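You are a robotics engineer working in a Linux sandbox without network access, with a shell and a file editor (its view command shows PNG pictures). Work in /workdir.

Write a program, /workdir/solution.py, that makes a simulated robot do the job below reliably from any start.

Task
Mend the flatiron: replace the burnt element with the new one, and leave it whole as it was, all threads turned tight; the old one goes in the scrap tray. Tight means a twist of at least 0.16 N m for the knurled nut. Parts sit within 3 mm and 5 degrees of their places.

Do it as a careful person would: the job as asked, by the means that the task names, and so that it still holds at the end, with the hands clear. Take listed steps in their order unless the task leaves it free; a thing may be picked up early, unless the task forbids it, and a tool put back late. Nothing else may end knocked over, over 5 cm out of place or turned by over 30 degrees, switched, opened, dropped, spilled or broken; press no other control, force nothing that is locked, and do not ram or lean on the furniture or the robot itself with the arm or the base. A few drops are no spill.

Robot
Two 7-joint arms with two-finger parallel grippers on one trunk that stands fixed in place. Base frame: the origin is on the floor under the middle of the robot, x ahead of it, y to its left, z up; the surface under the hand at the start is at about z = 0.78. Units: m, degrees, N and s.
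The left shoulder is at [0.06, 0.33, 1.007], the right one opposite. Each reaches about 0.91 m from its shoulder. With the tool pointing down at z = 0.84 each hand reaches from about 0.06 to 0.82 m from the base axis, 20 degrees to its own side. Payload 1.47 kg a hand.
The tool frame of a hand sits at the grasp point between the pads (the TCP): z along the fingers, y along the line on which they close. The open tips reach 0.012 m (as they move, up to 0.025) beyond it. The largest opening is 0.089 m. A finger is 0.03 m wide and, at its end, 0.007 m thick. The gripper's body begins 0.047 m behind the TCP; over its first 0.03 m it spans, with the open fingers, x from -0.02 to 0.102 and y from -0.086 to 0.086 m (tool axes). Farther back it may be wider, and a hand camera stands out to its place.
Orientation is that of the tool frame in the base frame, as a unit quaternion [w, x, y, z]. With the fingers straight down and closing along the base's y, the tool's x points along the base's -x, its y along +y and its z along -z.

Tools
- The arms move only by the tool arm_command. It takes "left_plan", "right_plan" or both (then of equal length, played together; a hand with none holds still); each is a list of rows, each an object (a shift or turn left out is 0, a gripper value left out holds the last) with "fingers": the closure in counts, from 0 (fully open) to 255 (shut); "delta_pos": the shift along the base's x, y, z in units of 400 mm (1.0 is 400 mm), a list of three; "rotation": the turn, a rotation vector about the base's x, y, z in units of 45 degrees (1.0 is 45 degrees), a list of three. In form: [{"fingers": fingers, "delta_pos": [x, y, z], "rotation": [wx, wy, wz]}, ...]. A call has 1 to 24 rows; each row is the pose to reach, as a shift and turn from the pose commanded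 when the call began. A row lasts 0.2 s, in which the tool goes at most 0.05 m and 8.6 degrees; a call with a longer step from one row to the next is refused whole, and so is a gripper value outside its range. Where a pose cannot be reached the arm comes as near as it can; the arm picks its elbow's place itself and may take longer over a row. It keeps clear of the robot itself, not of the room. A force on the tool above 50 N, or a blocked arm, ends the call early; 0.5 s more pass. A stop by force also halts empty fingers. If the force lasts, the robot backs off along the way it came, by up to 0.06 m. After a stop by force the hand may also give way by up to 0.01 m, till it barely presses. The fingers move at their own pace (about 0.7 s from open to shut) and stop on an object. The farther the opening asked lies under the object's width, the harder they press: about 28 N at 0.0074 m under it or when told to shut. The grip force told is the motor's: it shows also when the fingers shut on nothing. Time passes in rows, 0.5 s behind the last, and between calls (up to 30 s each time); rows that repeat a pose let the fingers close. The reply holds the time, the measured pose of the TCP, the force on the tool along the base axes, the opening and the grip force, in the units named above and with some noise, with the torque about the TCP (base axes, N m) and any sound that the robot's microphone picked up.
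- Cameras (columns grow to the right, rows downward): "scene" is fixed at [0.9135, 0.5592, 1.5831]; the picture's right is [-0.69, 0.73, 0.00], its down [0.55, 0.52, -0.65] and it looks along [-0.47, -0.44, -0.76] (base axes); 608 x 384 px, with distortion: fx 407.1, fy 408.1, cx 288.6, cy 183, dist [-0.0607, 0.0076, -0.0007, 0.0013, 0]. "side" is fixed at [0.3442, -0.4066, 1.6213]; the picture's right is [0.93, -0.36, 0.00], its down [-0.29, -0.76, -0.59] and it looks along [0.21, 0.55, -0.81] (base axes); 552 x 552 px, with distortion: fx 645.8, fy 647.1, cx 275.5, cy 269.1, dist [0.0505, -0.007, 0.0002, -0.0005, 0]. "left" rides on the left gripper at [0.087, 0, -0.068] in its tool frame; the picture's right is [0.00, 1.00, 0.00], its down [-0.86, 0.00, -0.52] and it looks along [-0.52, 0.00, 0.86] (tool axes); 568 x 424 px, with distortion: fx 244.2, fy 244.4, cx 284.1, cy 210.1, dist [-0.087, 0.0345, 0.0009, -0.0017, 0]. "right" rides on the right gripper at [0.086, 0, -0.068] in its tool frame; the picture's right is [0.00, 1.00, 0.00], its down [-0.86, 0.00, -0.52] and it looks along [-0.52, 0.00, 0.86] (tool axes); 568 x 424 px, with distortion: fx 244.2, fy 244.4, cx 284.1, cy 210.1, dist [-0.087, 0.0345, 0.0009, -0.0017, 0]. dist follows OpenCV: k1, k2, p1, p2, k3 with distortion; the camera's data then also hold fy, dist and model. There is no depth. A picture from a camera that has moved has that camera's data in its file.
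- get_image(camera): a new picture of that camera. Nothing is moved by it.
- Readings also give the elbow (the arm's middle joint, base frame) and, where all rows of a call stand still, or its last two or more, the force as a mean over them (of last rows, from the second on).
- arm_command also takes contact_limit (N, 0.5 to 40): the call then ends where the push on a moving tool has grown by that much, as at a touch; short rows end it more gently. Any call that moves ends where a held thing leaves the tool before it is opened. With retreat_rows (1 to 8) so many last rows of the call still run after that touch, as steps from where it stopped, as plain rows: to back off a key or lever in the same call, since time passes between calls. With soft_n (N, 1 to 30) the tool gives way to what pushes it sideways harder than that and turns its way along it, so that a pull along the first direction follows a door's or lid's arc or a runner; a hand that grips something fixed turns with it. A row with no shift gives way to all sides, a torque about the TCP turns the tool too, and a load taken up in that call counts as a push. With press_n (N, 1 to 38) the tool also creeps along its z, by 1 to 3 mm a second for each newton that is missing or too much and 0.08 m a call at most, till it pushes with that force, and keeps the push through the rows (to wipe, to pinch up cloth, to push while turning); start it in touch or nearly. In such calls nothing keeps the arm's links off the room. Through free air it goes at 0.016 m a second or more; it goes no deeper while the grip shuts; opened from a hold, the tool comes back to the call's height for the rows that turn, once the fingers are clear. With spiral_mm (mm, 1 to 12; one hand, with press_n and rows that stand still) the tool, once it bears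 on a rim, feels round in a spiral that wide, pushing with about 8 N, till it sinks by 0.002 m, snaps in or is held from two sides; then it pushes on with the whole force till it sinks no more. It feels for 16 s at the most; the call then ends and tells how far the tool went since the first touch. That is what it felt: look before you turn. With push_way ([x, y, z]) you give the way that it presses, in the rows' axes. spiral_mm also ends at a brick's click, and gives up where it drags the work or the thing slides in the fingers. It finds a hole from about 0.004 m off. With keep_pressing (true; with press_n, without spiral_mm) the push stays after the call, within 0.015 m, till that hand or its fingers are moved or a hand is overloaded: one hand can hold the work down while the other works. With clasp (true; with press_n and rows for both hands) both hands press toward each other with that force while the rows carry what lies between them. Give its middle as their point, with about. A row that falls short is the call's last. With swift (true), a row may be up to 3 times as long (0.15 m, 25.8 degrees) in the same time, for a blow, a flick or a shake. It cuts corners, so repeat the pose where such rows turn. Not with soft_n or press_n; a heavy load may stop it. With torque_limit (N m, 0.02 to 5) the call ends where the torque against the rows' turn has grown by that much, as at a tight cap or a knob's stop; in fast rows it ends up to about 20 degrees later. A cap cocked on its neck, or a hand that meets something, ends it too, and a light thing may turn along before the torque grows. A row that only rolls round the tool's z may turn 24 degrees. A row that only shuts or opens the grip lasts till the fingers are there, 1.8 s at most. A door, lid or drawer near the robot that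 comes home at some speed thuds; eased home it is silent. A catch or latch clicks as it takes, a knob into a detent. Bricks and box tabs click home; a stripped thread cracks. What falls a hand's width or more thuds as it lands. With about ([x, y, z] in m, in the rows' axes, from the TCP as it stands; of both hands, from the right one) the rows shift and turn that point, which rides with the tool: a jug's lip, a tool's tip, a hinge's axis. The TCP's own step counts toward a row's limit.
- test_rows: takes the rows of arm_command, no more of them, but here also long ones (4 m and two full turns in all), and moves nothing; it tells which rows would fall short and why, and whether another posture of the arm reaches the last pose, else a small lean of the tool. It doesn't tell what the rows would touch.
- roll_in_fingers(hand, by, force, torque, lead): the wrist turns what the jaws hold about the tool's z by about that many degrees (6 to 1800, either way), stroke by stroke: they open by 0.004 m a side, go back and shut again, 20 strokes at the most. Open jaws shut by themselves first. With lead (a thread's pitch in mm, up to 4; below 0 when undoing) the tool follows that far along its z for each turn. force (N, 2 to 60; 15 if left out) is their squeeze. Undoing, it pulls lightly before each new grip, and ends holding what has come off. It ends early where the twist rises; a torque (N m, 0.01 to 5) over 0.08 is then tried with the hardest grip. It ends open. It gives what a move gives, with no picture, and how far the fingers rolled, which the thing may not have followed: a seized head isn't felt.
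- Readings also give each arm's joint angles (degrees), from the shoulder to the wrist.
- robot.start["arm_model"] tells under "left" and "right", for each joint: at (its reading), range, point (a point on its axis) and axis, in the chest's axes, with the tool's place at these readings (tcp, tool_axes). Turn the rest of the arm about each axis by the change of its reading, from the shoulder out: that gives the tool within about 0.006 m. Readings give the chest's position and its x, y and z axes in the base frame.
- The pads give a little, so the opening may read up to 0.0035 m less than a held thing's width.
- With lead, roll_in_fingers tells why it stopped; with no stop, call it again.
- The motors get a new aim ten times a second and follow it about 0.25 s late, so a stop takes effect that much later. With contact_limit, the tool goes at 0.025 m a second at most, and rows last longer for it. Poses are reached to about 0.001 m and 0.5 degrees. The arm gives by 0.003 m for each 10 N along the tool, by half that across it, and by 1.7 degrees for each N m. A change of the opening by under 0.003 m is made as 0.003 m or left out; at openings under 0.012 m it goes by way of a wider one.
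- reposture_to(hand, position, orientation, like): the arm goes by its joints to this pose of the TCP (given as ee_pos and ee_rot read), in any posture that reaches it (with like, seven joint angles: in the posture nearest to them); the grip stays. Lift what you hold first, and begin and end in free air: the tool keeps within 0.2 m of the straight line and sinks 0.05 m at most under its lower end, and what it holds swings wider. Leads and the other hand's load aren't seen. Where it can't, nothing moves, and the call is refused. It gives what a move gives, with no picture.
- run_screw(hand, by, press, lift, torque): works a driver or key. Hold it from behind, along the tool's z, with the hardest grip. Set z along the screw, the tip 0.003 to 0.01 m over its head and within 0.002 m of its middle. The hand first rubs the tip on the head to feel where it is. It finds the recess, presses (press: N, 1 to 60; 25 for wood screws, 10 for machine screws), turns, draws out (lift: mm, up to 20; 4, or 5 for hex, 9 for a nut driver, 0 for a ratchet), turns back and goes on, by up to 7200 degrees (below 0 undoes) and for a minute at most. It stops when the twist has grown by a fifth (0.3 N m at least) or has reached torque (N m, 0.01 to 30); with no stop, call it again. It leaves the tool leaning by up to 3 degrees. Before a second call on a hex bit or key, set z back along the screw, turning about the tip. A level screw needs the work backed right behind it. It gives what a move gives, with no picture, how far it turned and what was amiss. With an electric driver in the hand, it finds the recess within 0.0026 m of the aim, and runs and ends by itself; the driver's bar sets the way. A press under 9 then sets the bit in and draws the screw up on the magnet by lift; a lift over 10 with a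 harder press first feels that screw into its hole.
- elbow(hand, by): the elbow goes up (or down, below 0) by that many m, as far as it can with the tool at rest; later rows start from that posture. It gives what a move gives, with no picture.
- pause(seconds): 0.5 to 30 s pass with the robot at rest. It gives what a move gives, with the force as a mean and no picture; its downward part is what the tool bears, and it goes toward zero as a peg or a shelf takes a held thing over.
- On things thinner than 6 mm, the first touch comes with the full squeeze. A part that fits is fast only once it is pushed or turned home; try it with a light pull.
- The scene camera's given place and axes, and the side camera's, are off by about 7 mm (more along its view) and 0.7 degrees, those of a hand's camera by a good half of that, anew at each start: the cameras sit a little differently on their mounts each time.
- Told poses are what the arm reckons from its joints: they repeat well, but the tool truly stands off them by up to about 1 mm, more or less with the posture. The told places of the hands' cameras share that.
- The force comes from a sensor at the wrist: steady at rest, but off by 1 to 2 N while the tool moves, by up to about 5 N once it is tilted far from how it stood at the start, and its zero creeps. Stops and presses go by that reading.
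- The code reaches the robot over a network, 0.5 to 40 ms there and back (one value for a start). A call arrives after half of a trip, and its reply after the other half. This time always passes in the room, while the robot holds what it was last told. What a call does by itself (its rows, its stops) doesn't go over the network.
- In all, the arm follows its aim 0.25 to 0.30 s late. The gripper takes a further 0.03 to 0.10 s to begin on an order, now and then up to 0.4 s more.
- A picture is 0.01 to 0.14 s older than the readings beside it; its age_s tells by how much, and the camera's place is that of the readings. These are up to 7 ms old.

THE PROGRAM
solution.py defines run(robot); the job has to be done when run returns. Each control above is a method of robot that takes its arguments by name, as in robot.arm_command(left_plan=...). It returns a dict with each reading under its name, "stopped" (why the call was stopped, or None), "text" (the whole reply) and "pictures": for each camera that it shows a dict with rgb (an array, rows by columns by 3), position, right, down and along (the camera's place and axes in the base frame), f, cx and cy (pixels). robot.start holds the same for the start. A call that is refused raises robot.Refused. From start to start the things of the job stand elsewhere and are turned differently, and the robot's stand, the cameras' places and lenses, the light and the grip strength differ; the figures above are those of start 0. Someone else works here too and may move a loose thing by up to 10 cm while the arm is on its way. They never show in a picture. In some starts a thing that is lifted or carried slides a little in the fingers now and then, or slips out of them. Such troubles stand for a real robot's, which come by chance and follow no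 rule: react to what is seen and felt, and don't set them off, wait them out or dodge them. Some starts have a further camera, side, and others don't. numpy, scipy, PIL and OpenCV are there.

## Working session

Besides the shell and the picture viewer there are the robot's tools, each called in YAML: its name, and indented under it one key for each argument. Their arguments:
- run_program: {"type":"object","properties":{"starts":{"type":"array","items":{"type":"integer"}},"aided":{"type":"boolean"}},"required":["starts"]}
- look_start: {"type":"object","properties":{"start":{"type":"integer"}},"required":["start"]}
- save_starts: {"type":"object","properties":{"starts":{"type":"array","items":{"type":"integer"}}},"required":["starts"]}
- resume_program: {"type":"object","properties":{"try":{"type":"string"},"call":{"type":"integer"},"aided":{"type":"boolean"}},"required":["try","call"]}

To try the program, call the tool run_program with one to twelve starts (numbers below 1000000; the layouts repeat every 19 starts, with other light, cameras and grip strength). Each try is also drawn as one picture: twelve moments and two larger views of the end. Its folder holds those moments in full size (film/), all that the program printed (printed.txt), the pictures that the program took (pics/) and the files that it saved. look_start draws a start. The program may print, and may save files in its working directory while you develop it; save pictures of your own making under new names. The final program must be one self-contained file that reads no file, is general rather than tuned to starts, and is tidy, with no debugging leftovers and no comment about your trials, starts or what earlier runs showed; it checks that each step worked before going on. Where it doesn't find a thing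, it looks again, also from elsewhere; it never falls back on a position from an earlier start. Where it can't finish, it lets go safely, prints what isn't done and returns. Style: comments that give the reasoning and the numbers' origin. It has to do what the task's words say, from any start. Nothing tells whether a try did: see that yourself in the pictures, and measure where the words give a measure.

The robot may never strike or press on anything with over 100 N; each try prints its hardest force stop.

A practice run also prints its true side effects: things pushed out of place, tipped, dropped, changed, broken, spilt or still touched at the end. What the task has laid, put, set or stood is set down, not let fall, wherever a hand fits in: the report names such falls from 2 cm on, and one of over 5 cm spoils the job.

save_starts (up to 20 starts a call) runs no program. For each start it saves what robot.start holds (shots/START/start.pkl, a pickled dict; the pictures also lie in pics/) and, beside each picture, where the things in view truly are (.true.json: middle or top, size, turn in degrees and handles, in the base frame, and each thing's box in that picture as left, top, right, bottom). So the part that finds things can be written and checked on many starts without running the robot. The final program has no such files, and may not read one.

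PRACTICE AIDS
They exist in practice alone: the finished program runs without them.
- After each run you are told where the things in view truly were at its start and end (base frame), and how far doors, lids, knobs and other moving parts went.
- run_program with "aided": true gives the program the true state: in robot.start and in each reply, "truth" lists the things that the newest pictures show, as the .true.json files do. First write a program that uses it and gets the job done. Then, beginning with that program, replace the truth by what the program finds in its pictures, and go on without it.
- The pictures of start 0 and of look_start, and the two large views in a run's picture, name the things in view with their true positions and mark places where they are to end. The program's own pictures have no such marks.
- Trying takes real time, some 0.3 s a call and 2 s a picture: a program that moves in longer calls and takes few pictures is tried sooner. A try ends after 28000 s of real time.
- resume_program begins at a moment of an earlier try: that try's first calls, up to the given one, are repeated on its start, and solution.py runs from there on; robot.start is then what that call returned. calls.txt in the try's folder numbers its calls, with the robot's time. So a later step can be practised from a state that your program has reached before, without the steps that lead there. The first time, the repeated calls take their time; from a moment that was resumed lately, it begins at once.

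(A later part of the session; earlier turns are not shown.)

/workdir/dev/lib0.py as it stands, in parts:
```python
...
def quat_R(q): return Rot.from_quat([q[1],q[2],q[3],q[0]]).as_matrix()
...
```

```bash
cd /workdir; ls; ls dev runs; cat dev/lib0.py; cat dev/vis0.py; cat dev/mont.py
```

```text
dev
pics
runs
shots
solution.py
start0
v
dev:
e1.py
e2.py
e3.py
e4.py
e5.py
e6.py
e7.py
e8.py
e9.py
lib0.py
mont.py
o1.py
vis0.py

runs:
002_start0
003_start0
004_start0
005_start0
006_start0
007_start0
008_start0
009_start0
010_start1
010_start10
010_start11
010_start13
010_start14
010_start16
010_start17
010_start2
010_start3
010_start5
010_start6
010_start9
import numpy as np, cv2, pickle, json
from scipy.spatial.transform import Rotation as Rot

np.set_printoptions(suppress=True,linewidth=200)
def quat_R(q): return Rot.from_quat([q[1],q[2],q[3],q[0]]).as_matrix()
def Rz(d): return Rot.from_euler('z',d,degrees=True).as_matrix()
def Ry(d): return Rot.from_euler('y',d,degrees=True).as_matrix()
def Rx(d): return Rot.from_euler('x',d,degrees=True).as_matrix()
DOWN=np.diag([-1.,1,-1])
def down(yaw=0,pitch=0,roll=0): return Rz(yaw)@Ry(pitch)@Rx(roll)@DOWN
def counts(w): return float(np.clip(252.5-w*2820,0,255))
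class Arm:
    def __init__(s,robot,hand):
        s.robot=robot; s.hand=hand; s.take(robot.start); s.sync()
    def take(s,r):
        s.r=r; h=s.hand
        s.pos=np.array(r[h+'_ee_pos']); s.R=quat_R(r[h+'_ee_rot']); s.force=np.array(r[h+'_force']); s.tq=np.array(r[h+'_ft_torque'])
        s.opening=r[h+'_opening']; s.grip=r[h+'_grasp_force']; s.q=np.array(r[h+'_joint angles'])
        return r
    def sync(s): s.cp=s.pos.copy(); s.cR=s.R.copy()
    def show(s,tag=''):
        e=Rot.from_matrix(s.R@DOWN).as_euler('ZYX',degrees=True)
        print(tag,'t',s.r['time_s'],'pos',s.pos,'ypr',e.round(1),'F',s.force,'T',s.tq,'open',s.opening,s.grip,'q',s.q,'stop',(s.r['stopped'] or '')[:90],flush=True)
    def move(s,p=None,R=None,fingers=None,step=0.045,astep=8,hold=0,**kw):
        p=s.cp if p is None else np.array(p,float); R=s.cR if R is None else R
        if np.linalg.norm(s.cp-s.pos)>0.002 or np.linalg.norm(Rot.from_matrix(s.R@s.cR.T).as_rotvec(degrees=True))>1: s.sync()
        while True:
            d=p-s.cp; w=Rot.from_matrix(R@s.cR.T).as_rotvec(degrees=True)
            n=max(1,int(np.ceil(max(np.linalg.norm(d)/step,np.linalg.norm(w)/astep))))
            m=min(n,24-hold)
            rows=[{'delta_pos':list(d*(i+1)/n/0.4),'rotation':list(w*(i+1)/n/45)} for i in range(m)]
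            if m==n: rows+= [dict(rows[-1]) for _ in range(hold)]
            if fingers is not None:
                for r in rows: r['fingers']=fingers
            r=s.take(s.robot.arm_command(**{s.hand+'_plan':rows},**kw))
            if r['stopped'] or 'press_n' in kw or 'soft_n' in kw: s.sync(); return r
            s.cp=s.cp+d*m/n; s.cR=Rot.from_rotvec(w*m/n,degrees=True).as_matrix()@s.cR
            if m==n: return r
    def fine(s,p,R):
        s.move(p,R,hold=1); s.sync(); return s.move(p,R,hold=1)
    def grip_to(s,w):
        return s.move(fingers=counts(w) if w>0 else 255,hold=1)
    def extra(s,tag=''):
        print(tag,[l for l in s.r['text'].split('\n') if not l.startswith(('left_','right_','chest','time_s')) or 'mean' in l and l.startswith(s.hand)],flush=True)
    def truth(s,*names):
        T=s.robot.get_image(camera='scene')['truth']+s.robot.get_image(camera=s.hand)['truth']
        out=[]
        for t in T:
            if t not in out and (not names or any(n in t['name'] for n in names)): out.append(t); print('   T',t['name'],t.get('centre'),t['size'],t['yaw'],t.get('tilt'),t.get('foot_top_z'))
        return out
    def snap(s,name=None):
        r=s.robot.get_image(camera=s.hand)
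        p=r['pictures'][s.hand]
        if name:
            pickle.dump({'pic':p,'pos':s.pos,'R':s.R,'truth':r.get('truth'),'opening':s.opening},open(name+'.pkl','wb'))
            cv2.imwrite(name+'.png',p['rgb'][...,::-1])
        return p
CAM=np.array([0.087,0,-0.068]); CAMDIR=np.array([-0.518,0,0.855])
def aim(target,dist,R):
    return np.array(target)-R@(CAM+CAMDIR*dist)
def thing(truth,name):
    if isinstance(truth,dict): truth=truth['things']
    return [t for t in truth if t['name']==name]
class Kin:
    def __init__(s,start,hand):
        m=start['arm_model'][hand]; s.at=np.array(m['at']); s.lim=np.array(m['range']); 
        c=np.array(start['chest position']); A=np.array(start['chest axes']).T
        s.pt=np.array(m['point'])@A.T+c; s.ax=np.array(m['axis'])@A.T; s.ax/=np.linalg.norm(s.ax,axis=1)[:,None]
        s.tcp=A@np.array(m['tcp'])+c; s.R0=A@Rot.from_matrix(np.array(m['tool_axes']).T).as_matrix()
    def fk(s,q):
        R=np.eye(3); t=np.zeros(3); P=[];W=[]
        for i in range(7):
            P.append(R@s.pt[i]+t); W.append(R@s.ax[i])
            Ri=cv2.Rodrigues(s.ax[i]*np.radians(q[i]-s.at[i]))[0]
            t=t+R@(s.pt[i]-Ri@s.pt[i]); R=R@Ri
        p=R@s.tcp+t; P=np.array(P); W=np.array(W)
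        return p,R@s.R0,np.vstack([np.cross(W,p-P).T,W.T])
    def ik(s,p,R,q0):
        q=np.array(q0,float)
        for it in range(60):
            a,B,J=s.fk(q); e=np.r_[p-a,cv2.Rodrigues(R@B.T)[0].ravel()*0.3]; J[3:]*=0.3
            if np.linalg.norm(e)<1e-4: return q
            dq=np.degrees(J.T@np.linalg.solve(J@J.T+1e-4*np.eye(6),e)); dq*=min(1,25/np.abs(dq).max())
            q=np.clip(q+dq,s.lim[:,0],s.lim[:,1])
        return None
import numpy as np, cv2, pickle, json, glob
def project(pic,P):
    P=np.asarray(P,float); d=P-pic['position']
    x=d@pic['right']; y=d@pic['down']; z=d@pic['along']
    zz=np.maximum(z,1e-6); x=x/zz; y=y/zz
    k1,k2,p1,p2,k3=pic['dist']; r2=x*x+y*y; s=1+k1*r2+k2*r2*r2+k3*r2**3
    u=pic['f']*(x*s+2*p1*x*y+p2*(r2+2*x*x))+pic['cx']; v=pic['fy']*(y*s+p1*(r2+2*y*y)+2*p2*x*y)+pic['cy']
    bad=(z<=0.01)|(r2>3)
    return np.stack([np.where(bad,-1e4,u),np.where(bad,-1e4,v)],-1)
def ortho(pic,x0,x1,y0,y1,z,res):
    # rows: x descending, cols: y descending
    X,Y=np.meshgrid(np.arange(x1,x0,-res),np.arange(y1,y0,-res),indexing='ij')
    uv=project(pic,np.stack([X,Y,np.full_like(X,z)],-1)).astype(np.float32)
    return cv2.remap(pic['rgb'],uv[...,0],uv[...,1],cv2.INTER_LINEAR)
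def truth(s):
    seen={}
    for f in glob.glob(f'shots/{s}/pics/*.true.json'):
        for t in json.load(open(f))['things']: seen[(t['name'],tuple(t.get('centre',t.get('top'))))]=t
    return list(seen.values())
import sys,cv2,numpy as np
def mont(files,out,cols=3,scale=1.0,crop=None):
    ims=[]
    for f in files:
        im=cv2.imread(f) if isinstance(f,str) else f
        if crop: im=im[crop[1]:crop[3],crop[0]:crop[2]]
        if scale!=1: im=cv2.resize(im,None,fx=scale,fy=scale,interpolation=cv2.INTER_CUBIC if scale>1 else cv2.INTER_AREA)
        ims.append(im)
    h=max(i.shape[0] for i in ims); w=max(i.shape[1] for i in ims)
    rows=(len(ims)+cols-1)//cols
    M=np.zeros((rows*h,cols*w,3),np.uint8)
    for k,i in enumerate(ims):
        M[k//cols*h:k//cols*h+i.shape[0],k%cols*w:k%cols*w+i.shape[1]]=i
    cv2.imwrite(out,M)
if __name__=='__main__':
    mont(sys.argv[4:],sys.argv[1],int(sys.argv[2]),float(sys.argv[3]))
```

```bash
cd /workdir; cat dev/e9.py; ls runs/010_start1 runs/005_start0 runs/006_start0 runs/007_start0 runs/002_start0; cat shots/0/pics/*scene*.true.json | head -100
```

```text
def q_(R): 
    x,y,z,w=Rot.from_matrix(R).as_quat(); return [w,x,y,z]
def run(robot):
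    T=robot.start['truth']; Z=np.array([0,0,1.])
    L=Arm(robot,'left'); Rr=Arm(robot,'right'); K=Kin(robot.start,'left')
    pickle.dump(robot.start,open('start.pkl','wb'))
    Rr.move([0.30,-0.42,1.12]); Rr.show('right')
    L.move([0.47,0.42,1.10],down(0),fingers=250); L.show('S1'); L.snap('s0')
    L.move([0.47,0.08,1.10],down(0)); L.show('S2'); L.snap('s1')
    T=T+L.robot.get_image(camera='scene')['truth']
    b=thing(T,'flatiron base')[0]; yaw=b['yaw']; c=np.array(b['centre'])-0.01*Rz(yaw)[:,0]
    sh=np.array([0.06,0.33,0]); d=c-sh; d[2]=0; r=np.linalg.norm(d); p=sh+d*min(1,0.63/r); p[2]=0.99
    az=np.degrees(np.arctan2(d[1],d[0]))
    def rep(p,y):
        q=K.ik(p,down(y),[-az,20,0,100,0,60,180+y-az]); 
        L.take(robot.reposture_to(hand='left',position=list(p),orientation=q_(down(y)),like=list(q))); L.sync(); L.show('repost'); print(q)
    L.move([p[0],p[1],1.02],down(-45)); rep(p,-45)
    def roll(deg):
        k=int(np.ceil(abs(deg)/24))
        L.take(robot.arm_command(left_plan=[{'rotation':[0,0,deg*(i+1)/k/45]} for i in range(k)])); L.sync(); L.show('roll')
    L.snap('c0'); roll(-115); L.snap('c1'); roll(-115); L.snap('c2')
    for z in [0.81,0.85,0.915,0.94,0.99]:
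        rows=[{'delta_pos':list((sh+d/r*rr+z*Z-L.pos)/0.4)} for rr in np.arange(0.64,0.75,0.005)]
        print(z,robot.test_rows(left_plan=rows)['text'][:200])
    e=thing(T,'new element')[0]; ec=np.array(e['centre']); d=ec-sh; d[2]=0; r=np.linalg.norm(d); p=sh+d*min(1,0.63/r); p[2]=0.99
    L.move(p); L.snap('e0'); roll(150); L.snap('e1'); L.move(p-0.07*Z); L.snap('e2'); L.truth()
runs/002_start0:
calls.txt
f000.pkl
f000.png
f050.pkl
f050.png
f100.pkl
f100.png
f150.pkl
f150.png
f200.pkl
f200.png
f230.pkl
f230.png
f255.pkl
f255.png
film
film.png
pics
printed.txt
s00.pkl
s00.png
s01.pkl
s01.png
s02.pkl
s02.png
s03.pkl
s03.png
s04.pkl
s04.png
s05.pkl
s05.png
s06.pkl
s06.png
s07.pkl
s07.png
s08.pkl
s08.png
s09.pkl
s09.png
s10.pkl
s10.png
solution.py

runs/005_start0:
b00.pkl
b00.png
b01.pkl
b01.png
b02.pkl
b02.png
c00.pkl
c00.png
c01.pkl
c01.png
c02.pkl
c02.png
c03.pkl
c03.png
c04.pkl
c04.png
c05.pkl
c05.png
calls.txt
d_above.pkl
d_above.png
d_grip.pkl
d_grip.png
d_mid.pkl
d_mid.png
d_up.pkl
d_up.png
film
film.png
h_above.pkl
h_above.png
h_grip.pkl
h_grip.png
h_mid.pkl
h_mid.png
h_up.pkl
h_up.png
n0_up.pkl
n0_up.png
n1_up.pkl
n1_up.png
pics
printed.txt
solution.py

runs/006_start0:
c00.pkl
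c00.png
c01.pkl
c01.png
c02.pkl
c02.png
c03.pkl
c03.png
c04.pkl
c04.png
c05.pkl
c05.png
calls.txt
d_mid.pkl
d_mid.png
d_up.pkl
d_up.png
film
film.png
pics
printed.txt
solution.py

runs/007_start0:
calls.txt
e00.pkl
e00.png
e01.pkl
e01.png
e02.pkl
e02.png
e03.pkl
e03.png
e04.pkl
e04.png
e1_above.pkl
e1_above.png
e1_at.pkl
e1_at.png
e1_end.pkl
e1_end.png
e1_grip.pkl
e1_grip.png
e1_up.pkl
e1_up.png
e2_above.pkl
e2_above.png
e2_at.pkl
e2_at.png
film
film.png
p_above.pkl
p_above.png
p_at.pkl
p_at.png
p_grip.pkl
p_grip.png
p_mid.pkl
p_mid.png
p_parked.pkl
p_parked.png
p_up.pkl
p_up.png
pics
printed.txt
solution.py

runs/010_start1:
c0.pkl
c0.png
c1.pkl
c1.png
c2.pkl
c2.png
calls.txt
e0.pkl
e0.png
e1.pkl
e1.png
e2.pkl
e2.png
film
film.png
pics
printed.txt
s0.pkl
s0.png
s1.pkl
s1.png
solution.py
start.pkl
{"time_s": 0.0, "things": [{"name": "flatiron base", "centre": [0.539, 0.17, 0.843], "size": [0.199, 0.108, 0.118], "yaw": -91.0, "tilt": 0, "foot_top_z": [0.784, 0.902], "box": [248, 186, 321, 266]}, {"name": "new element", "centre": [0.489, 0.404, 0.8], "size": [0.183, 0.094, 0.016], "yaw": 176.0, "tilt": 8, "foot_top_z": [0.777, 0.822], "box": [328, 252, 397, 314]}, {"name": "chrome hood", "centre": [0.539, 0.17, 0.812], "size": [0.198, 0.107, 0.04], "yaw": -91.0, "tilt": 0, "foot_top_z": [0.792, 0.832], "box": [248, 195, 321, 264]}, {"name": "red flatiron handle", "centre": [0.54, 0.189, 0.853], "size": [0.145, 0.026, 0.07], "yaw": -91.0, "tilt": 0, "foot_top_z": [0.818, 0.888], "box": [257, 191, 312, 243]}, {"name": "knurled nut", "centre": [0.54, 0.23, 0.894], "size": [0.026, 0.025, 0.012], "yaw": -91.0, "tilt": 0, "foot_top_z": [0.888, 0.9], "box": [289, 209, 303, 222]}, {"name": "knurled nut", "centre": [0.538, 0.13, 0.894], "size": [0.026, 0.025, 0.012], "yaw": -91.0,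 "tilt": 0, "foot_top_z": [0.888, 0.9], "box": [257, 182, 269, 195]}, {"name": "scrap", "top": [0.537, -0.113, 0.784], "size": [0.229, 0.129], "yaw": -91.0}, {"name": "element rest", "centre": [0.553, 0.438, 0.788], "size": [0.21, 0.11, 0.016], "yaw": -65.0, "tilt": 0, "foot_top_z": [0.78, 0.796], "box": [310, 269, 421, 350]}, {"name": "scrap tray", "centre": [0.537, -0.113, 0.791], "size": [0.235, 0.135, 0.022], "yaw": -91.0, "tilt": 0, "foot_top_z": [0.78, 0.802], "box": [155, 128, 248, 203]}, {"name": "grey silicone mat", "centre": [0.539, 0.17, 0.782], "size": [0.25, 0.15, 0.004], "yaw": -91.0, "tilt": 0, "foot_top_z": [0.78, 0.784], "box": [219, 187, 338, 284]}]}
```

```bash
cd /workdir; python3 dev/mont.py v/m1.png 3 1.0 runs/010_start1/{s0,s1,c0,c1,c2,e0}.png; python3 dev/mont.py v/m2.png 3 1.0 runs/010_start6/{s0,s1,c0,c1,c2,e0}.png; cat dev/e6.py dev/e7.py | head -150
```

```text
def q_(R): 
    x,y,z,w=Rot.from_matrix(R).as_quat(); return [w,x,y,z]
def run(robot):
    L=Arm(robot,'left')
    yaw=-91; iron=np.array([0.539,0.17,0.843]); g=np.array([0.5393,0.1795,0])
    R=down(yaw); ax=Rz(yaw)[:,0]; ay=Rz(yaw)[:,1]; Z=np.array([0,0,1.])
    def tour(tag,tg,views):
        for i,(d,y,pt) in enumerate(views):
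            Rv=down(y,pt); p=aim(tg,d,Rv); L.move(p,Rv,fingers=0); L.snap('%s%02d'%(tag,i))
    def rep(p,R,q7): L.take(robot.reposture_to(hand='left',position=list(p),orientation=q_(R),like=[17,10,0,105,0,65,q7])); L.sync(); L.show('repost')
    def probe(p,R,offs,depth):
        for o in offs:
            q=p+(o[0]*ax+o[1]*ay)/1000
            L.fine(q,R); r=L.move(q-depth*Z,step=0.002,contact_limit=3); L.show('probe %s dz %.1f'%(o,1000*(L.pos[2]-q[2])))
            L.move(q+0.002*Z,step=0.004)
    rep(g+0.98*Z,R,108)
    L.grip_to(0.035); L.fine(g+0.87*Z,R); L.snap('p_above'); L.move(g+0.829*Z,step=0.005,contact_limit=4); L.show('plate down'); L.snap('p_at')
    L.grip_to(0); L.show('grip plate'); L.snap('p_grip')
    r=L.move(g+0.945*Z,step=0.005,contact_limit=10); L.show('lift')
    if r['stopped']: L.grip_to(0.035); L.move(g+0.98*Z); return
    L.move(hold=3); L.extra(); L.snap('p_up'); L.truth('plate')
    probe(g+0.941*Z,R,[(0,0),(0,1),(0,2),(0,-1),(0,-2),(1,0),(2,0),(-1,0),(-2,0),(0,3),(3,0)],0.012); L.truth('plate','base')
    p=np.array([0.418,0.255,0]); L.move(L.cp+0.01*Z); L.move(p+0.955*Z); L.snap('p_mid'); L.move(p+0.825*Z); L.move(p+0.80*Z,step=0.002,contact_limit=4); L.show('down')
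    L.grip_to(0.035); L.move(p+0.98*Z); L.truth('plate'); L.snap('p_parked')
    rep(g+0.98*Z,R,108)
    tour('e',iron-[0,0,0.04],[(0.26,-91,0),(0.26,-91,25),(0.26,-45,10),(0.26,-180,10),(0.26,-271,10)])
    e=g-0.083*ax; R2=down(yaw-180)
    L.move(e+0.98*Z,R2); rep(e+0.98*Z,R2,-72)
    L.grip_to(0.055); L.fine(e+0.87*Z,R2); L.snap('e2_above'); L.move(e+0.822*Z,step=0.005,contact_limit=3); L.show('el down nose-side'); L.snap('e2_at')
    L.move(e+0.95*Z); L.move(R=down(yaw-90)); L.move(R=R)
    L.fine(e+0.87*Z,R); L.snap('e1_above'); L.move(e+0.822*Z,step=0.005,contact_limit=3); L.show('el down heel-side'); L.snap('e1_at')
    L.grip_to(0); L.show('grip el'); L.snap('e1_grip'); z0=L.pos[2]
    r=L.move(e+(z0+0.117)*Z,step=0.005,contact_limit=10); L.show('lift')
    if r['stopped']: L.grip_to(0.055); L.move(e+0.98*Z); return
    L.move(hold=3); L.extra(); L.snap('e1_up'); L.truth('burnt')
    for o in [(0,0),(0,1),(0,-1),(1,0),(-1,0),(0,2),(0,-2),(2,0),(-2,0)]:
        probe(e+(z0+0.115)*Z,R,[o],0.012); L.truth('burnt')
    L.snap('e1_end')
def q_(R): 
    x,y,z,w=Rot.from_matrix(R).as_quat(); return [w,x,y,z]
def run(robot):
    L=Arm(robot,'left'); Z=np.array([0,0,1.])
    L.show('start')
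    n=np.array([0.5402,0.2295,0])
    L.move(L.cp+0.02*Z)
    def rep(p,R,q7): L.take(robot.reposture_to(hand='left',position=list(p),orientation=q_(R),like=[17,10,0,105,0,65,q7])); L.sync(); L.show('repost')
    rep(n+0.96*Z,down(-30),165)
    def call(rows,**kw):
        t=L.r['time_s']; L.take(robot.arm_command(left_plan=rows,**kw)); L.sync(); L.show('  %.1fs'%(L.r['time_s']-t))
        return L.r
    def turn(deg,step=24,lead=0.001,dz=0):
        k=int(np.ceil(abs(deg)/step))
        return [{'rotation':[0,0,deg*(i+1)/k/45],'delta_pos':[0,0,(dz+lead*deg/360*(i+1)/k)/0.4]} for i in range(k)]
    R=down(-30)
    for off in [(0.002,0),(0.001,0)]:
        L.fine(n+[off[0],off[1],0.932],R); r=L.move(n+[off[0],off[1],0.917],step=0.002,contact_limit=4); L.show('set on'); L.truth('nut')
        if L.pos[2]<0.923: break
    L.sync()
    call(turn(-20,dz=-0.0007)); L.truth('nut')
    call(turn(-300)); L.truth('nut')
    z0=L.pos.copy(); r=L.move(L.cp+0.008*Z,step=0.002,contact_limit=5); L.show('pull'); L.move(z0)
    total=320
    for s in range(8):
        op=counts(0.032)
        try:
            call([{'fingers':op}]+[dict(r,fingers=op) for r in turn(320,36 if s==0 else 24,0)],**({'swift':True} if s==0 else {}))
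        except robot.Refused as e:
            print(e); call([{'fingers':op}]+[dict(r,fingers=op) for r in turn(320,24,0)])
        if total>1900: break
        r=call([{'fingers':255}]+turn(-320),torque_limit=0.15); total+=320; L.truth('nut','base') if s%2 else 0
        if r['stopped']: break
    print('total',total)
    call([{'fingers':255}])
    r=call(turn(-280,12),torque_limit=0.1); L.truth('nut','base')
    for i in range(6):
        call(turn(-3,1)+turn(-3)*3); L.extra()
        if abs(L.tq[2])>0.25: break
    L.truth('nut','base')
    L.take(robot.roll_in_fingers(hand='left',by=90,force=15,lead=1.0,torque=0.25)); L.sync(); L.show('roll'); L.extra(); L.truth('nut','base')
    L.move(R=down(-200)) ; L.grip_to(0)
    for i in range(8):
        call(turn(3,1)+turn(3)*3)
    L.truth('nut','base')
```

View /workdir/v/m1.png

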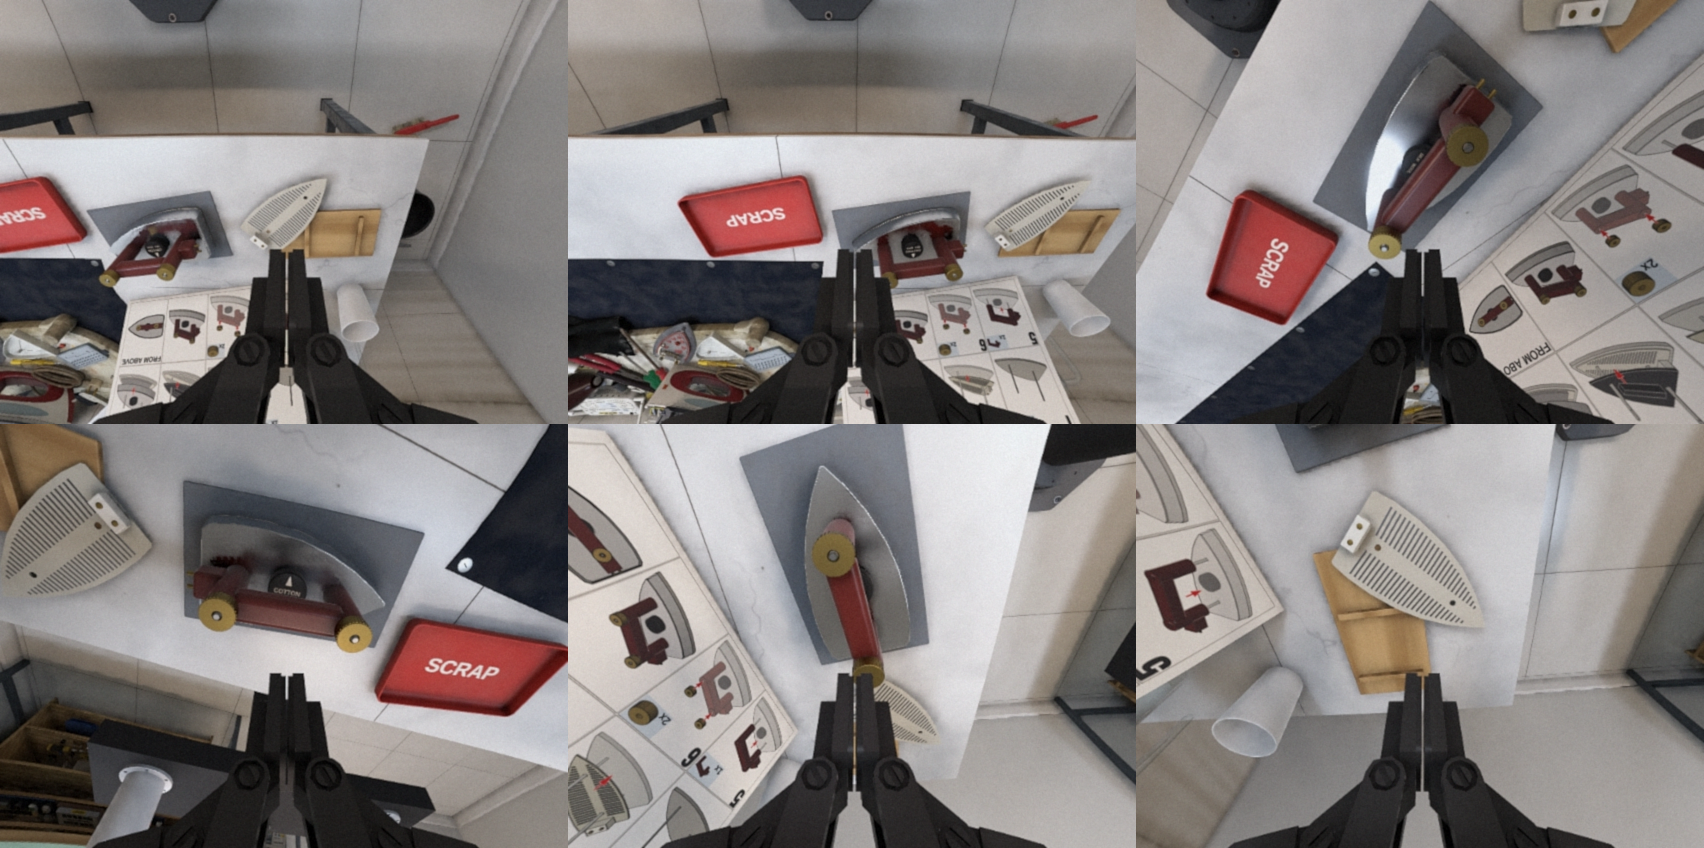

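View /workdir/v/m2.png

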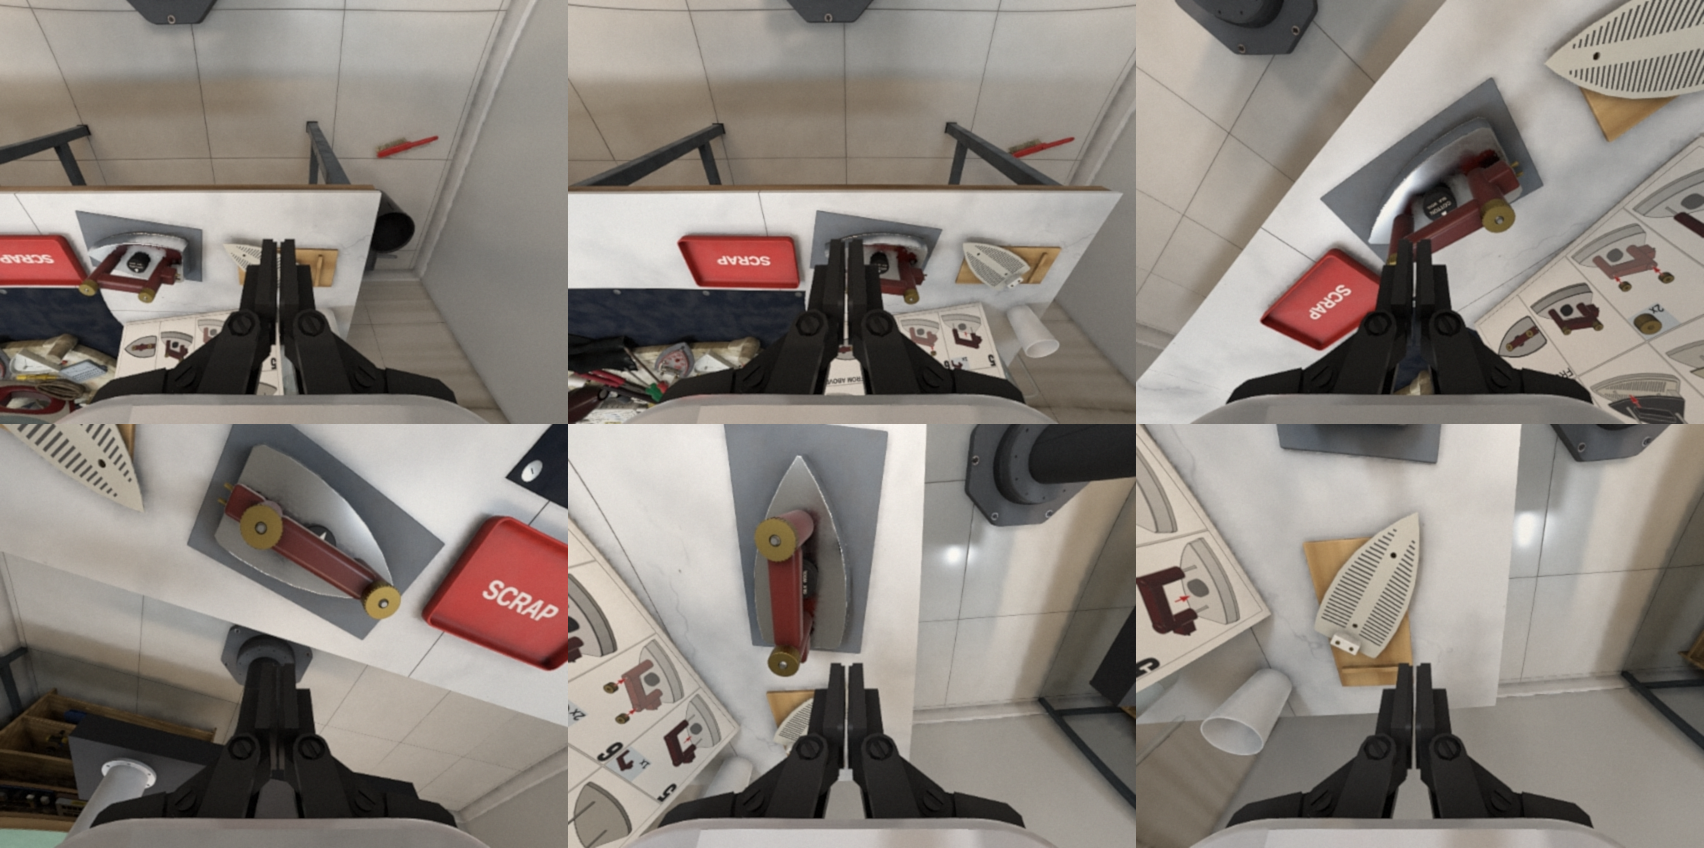

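```bash
cd /workdir; python3 dev/mont.py v/m1.png 3 1.0 runs/005_start0/{n0_up,h_up,b00,d_above}.png runs/006_start0/{d_up,c00}.png runs/007_start0/{p_up,e04,e1_up}.png; python3 - <<'E'
import pickle,numpy as np,glob
np.set_printoptions(suppress=True,precision=4,linewidth=200)
import sys; sys.path.insert(0,'dev')
from lib0 import *
for s in range(19):
    st=pickle.load(open(f'shots/{s}/start.pkl','rb'))
    p=st['pictures']['left']; R=quat_R(st['left_ee_rot']); t=np.array(st['left_ee_pos'])
    print(s,R.T@(np.array(p['position'])-t),R.T@np.array(p['along']),R.T@np.array(p['right']),p['f'],p['cx'],p['cy'],p['rgb'].shape,list(st['pictures']))
E
```

```text
0 [ 0.086  -0.0004 -0.0681] [-0.5182 -0.0009  0.8553] [-0.0001  1.      0.0009] 244.2 284.1 210.1 (424, 568, 3) ['scene', 'right', 'left', 'side']
1 [ 0.0872  0.     -0.0679] [-0.5179 -0.0013  0.8554] [-0.0013  1.      0.0008] 244.2 284.1 210.1 (424, 568, 3) ['scene', 'right', 'left', 'side']
2 [ 0.0867  0.0007 -0.0682] [-0.5171  0.001   0.8559] [-0.0001  1.     -0.0013] 244.2 284.1 210.1 (424, 568, 3) ['scene', 'right', 'left', 'side']
3 [ 0.0874  0.0001 -0.0683] [-0.5162 -0.0017  0.8565] [-0.0008  1.      0.0015] 244.2 284.1 210.1 (424, 568, 3) ['scene', 'right', 'left', 'side']
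4 [ 0.0862 -0.0004 -0.0682] [-0.5176 -0.0001  0.8556] [0.0011 1.     0.0009] 244.2 284.1 210.1 (424, 568, 3) ['scene', 'right', 'left', 'side']
5 [ 0.0869 -0.     -0.0683] [-0.5162 -0.0008  0.8565] [-0.0006  1.      0.0005] 244.2 284.1 210.1 (424, 568, 3) ['scene', 'right', 'left', 'side']
6 [ 0.0863 -0.0005 -0.0679] [-0.517   0.0009  0.856 ] [ 0.0005  1.     -0.0007] 244.2 284.1 210.1 (424, 568, 3) ['scene', 'right', 'left', 'side']
7 [ 0.0861  0.0005 -0.0677] [-0.5183 -0.0004  0.8552] [-0.0009  1.     -0.0001] 244.2 284.1 210.1 (424, 568, 3) ['scene', 'right', 'left', 'side']
8 [ 0.0867 -0.0006 -0.0682] [-0.5171  0.0012  0.856 ] [ 0.0003  1.     -0.0012] 244.2 284.1 210.1 (424, 568, 3) ['scene', 'right', 'left', 'side']
9 [ 0.0865  0.0009 -0.0683] [-0.5168  0.001   0.8561] [-0.0005  1.     -0.0015] 244.2 284.1 210.1 (424, 568, 3) ['scene', 'right', 'left', 'side']
10 [ 0.0859  0.     -0.0684] [-0.5156  0.0001  0.8568] [-0.0007  1.     -0.0006] 244.2 284.1 210.1 (424, 568, 3) ['scene', 'right', 'left', 'side']
11 [ 0.0874  0.0003 -0.0686] [-0.5154 -0.001   0.8569] [-0.0002  1.      0.001 ] 244.2 284.1 210.1 (424, 568, 3) ['scene', 'right', 'left', 'side']
12 [ 0.0862 -0.     -0.0681] [-0.5166 -0.0004  0.8562] [0.0004 1.     0.0007] 244.2 284.1 210.1 (424, 568, 3) ['scene', 'right', 'left', 'side']
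13 [ 0.0862  0.0007 -0.0681] [-0.5146  0.001   0.8575] [-0.0017  1.     -0.0021] 244.2 284.1 210.1 (424, 568, 3) ['scene', 'right', 'left', 'side']
14 [ 0.0862 -0.0005 -0.068 ] [-0.5174  0.0001  0.8557] [-0.0014  1.     -0.001 ] 244.2 284.1 210.1 (424, 568, 3) ['scene', 'right', 'left', 'side']
15 [ 0.0861  0.0005 -0.0684] [-0.5167 -0.0004  0.8562] [-0.0012  1.     -0.0002] 244.2 284.1 210.1 (424, 568, 3) ['scene', 'right', 'left', 'side']
16 [ 0.0874 -0.0001 -0.068 ] [-0.5163 -0.0015  0.8564] [-0.0015  1.      0.0009] 244.2 284.1 210.1 (424, 568, 3) ['scene', 'right', 'left', 'side']
17 [ 0.0871 -0.0001 -0.0681] [-0.5178 -0.0033  0.8555] [-0.0032  1.      0.002 ] 244.2 284.1 210.1 (424, 568, 3) ['scene', 'right', 'left', 'side']
18 [ 0.0872 -0.0002 -0.0679] [-0.5173  0.0002  0.8559] [0.0008 1.     0.0003] 244.2 284.1 210.1 (424, 568, 3) ['scene', 'right', 'left', 'side']
```

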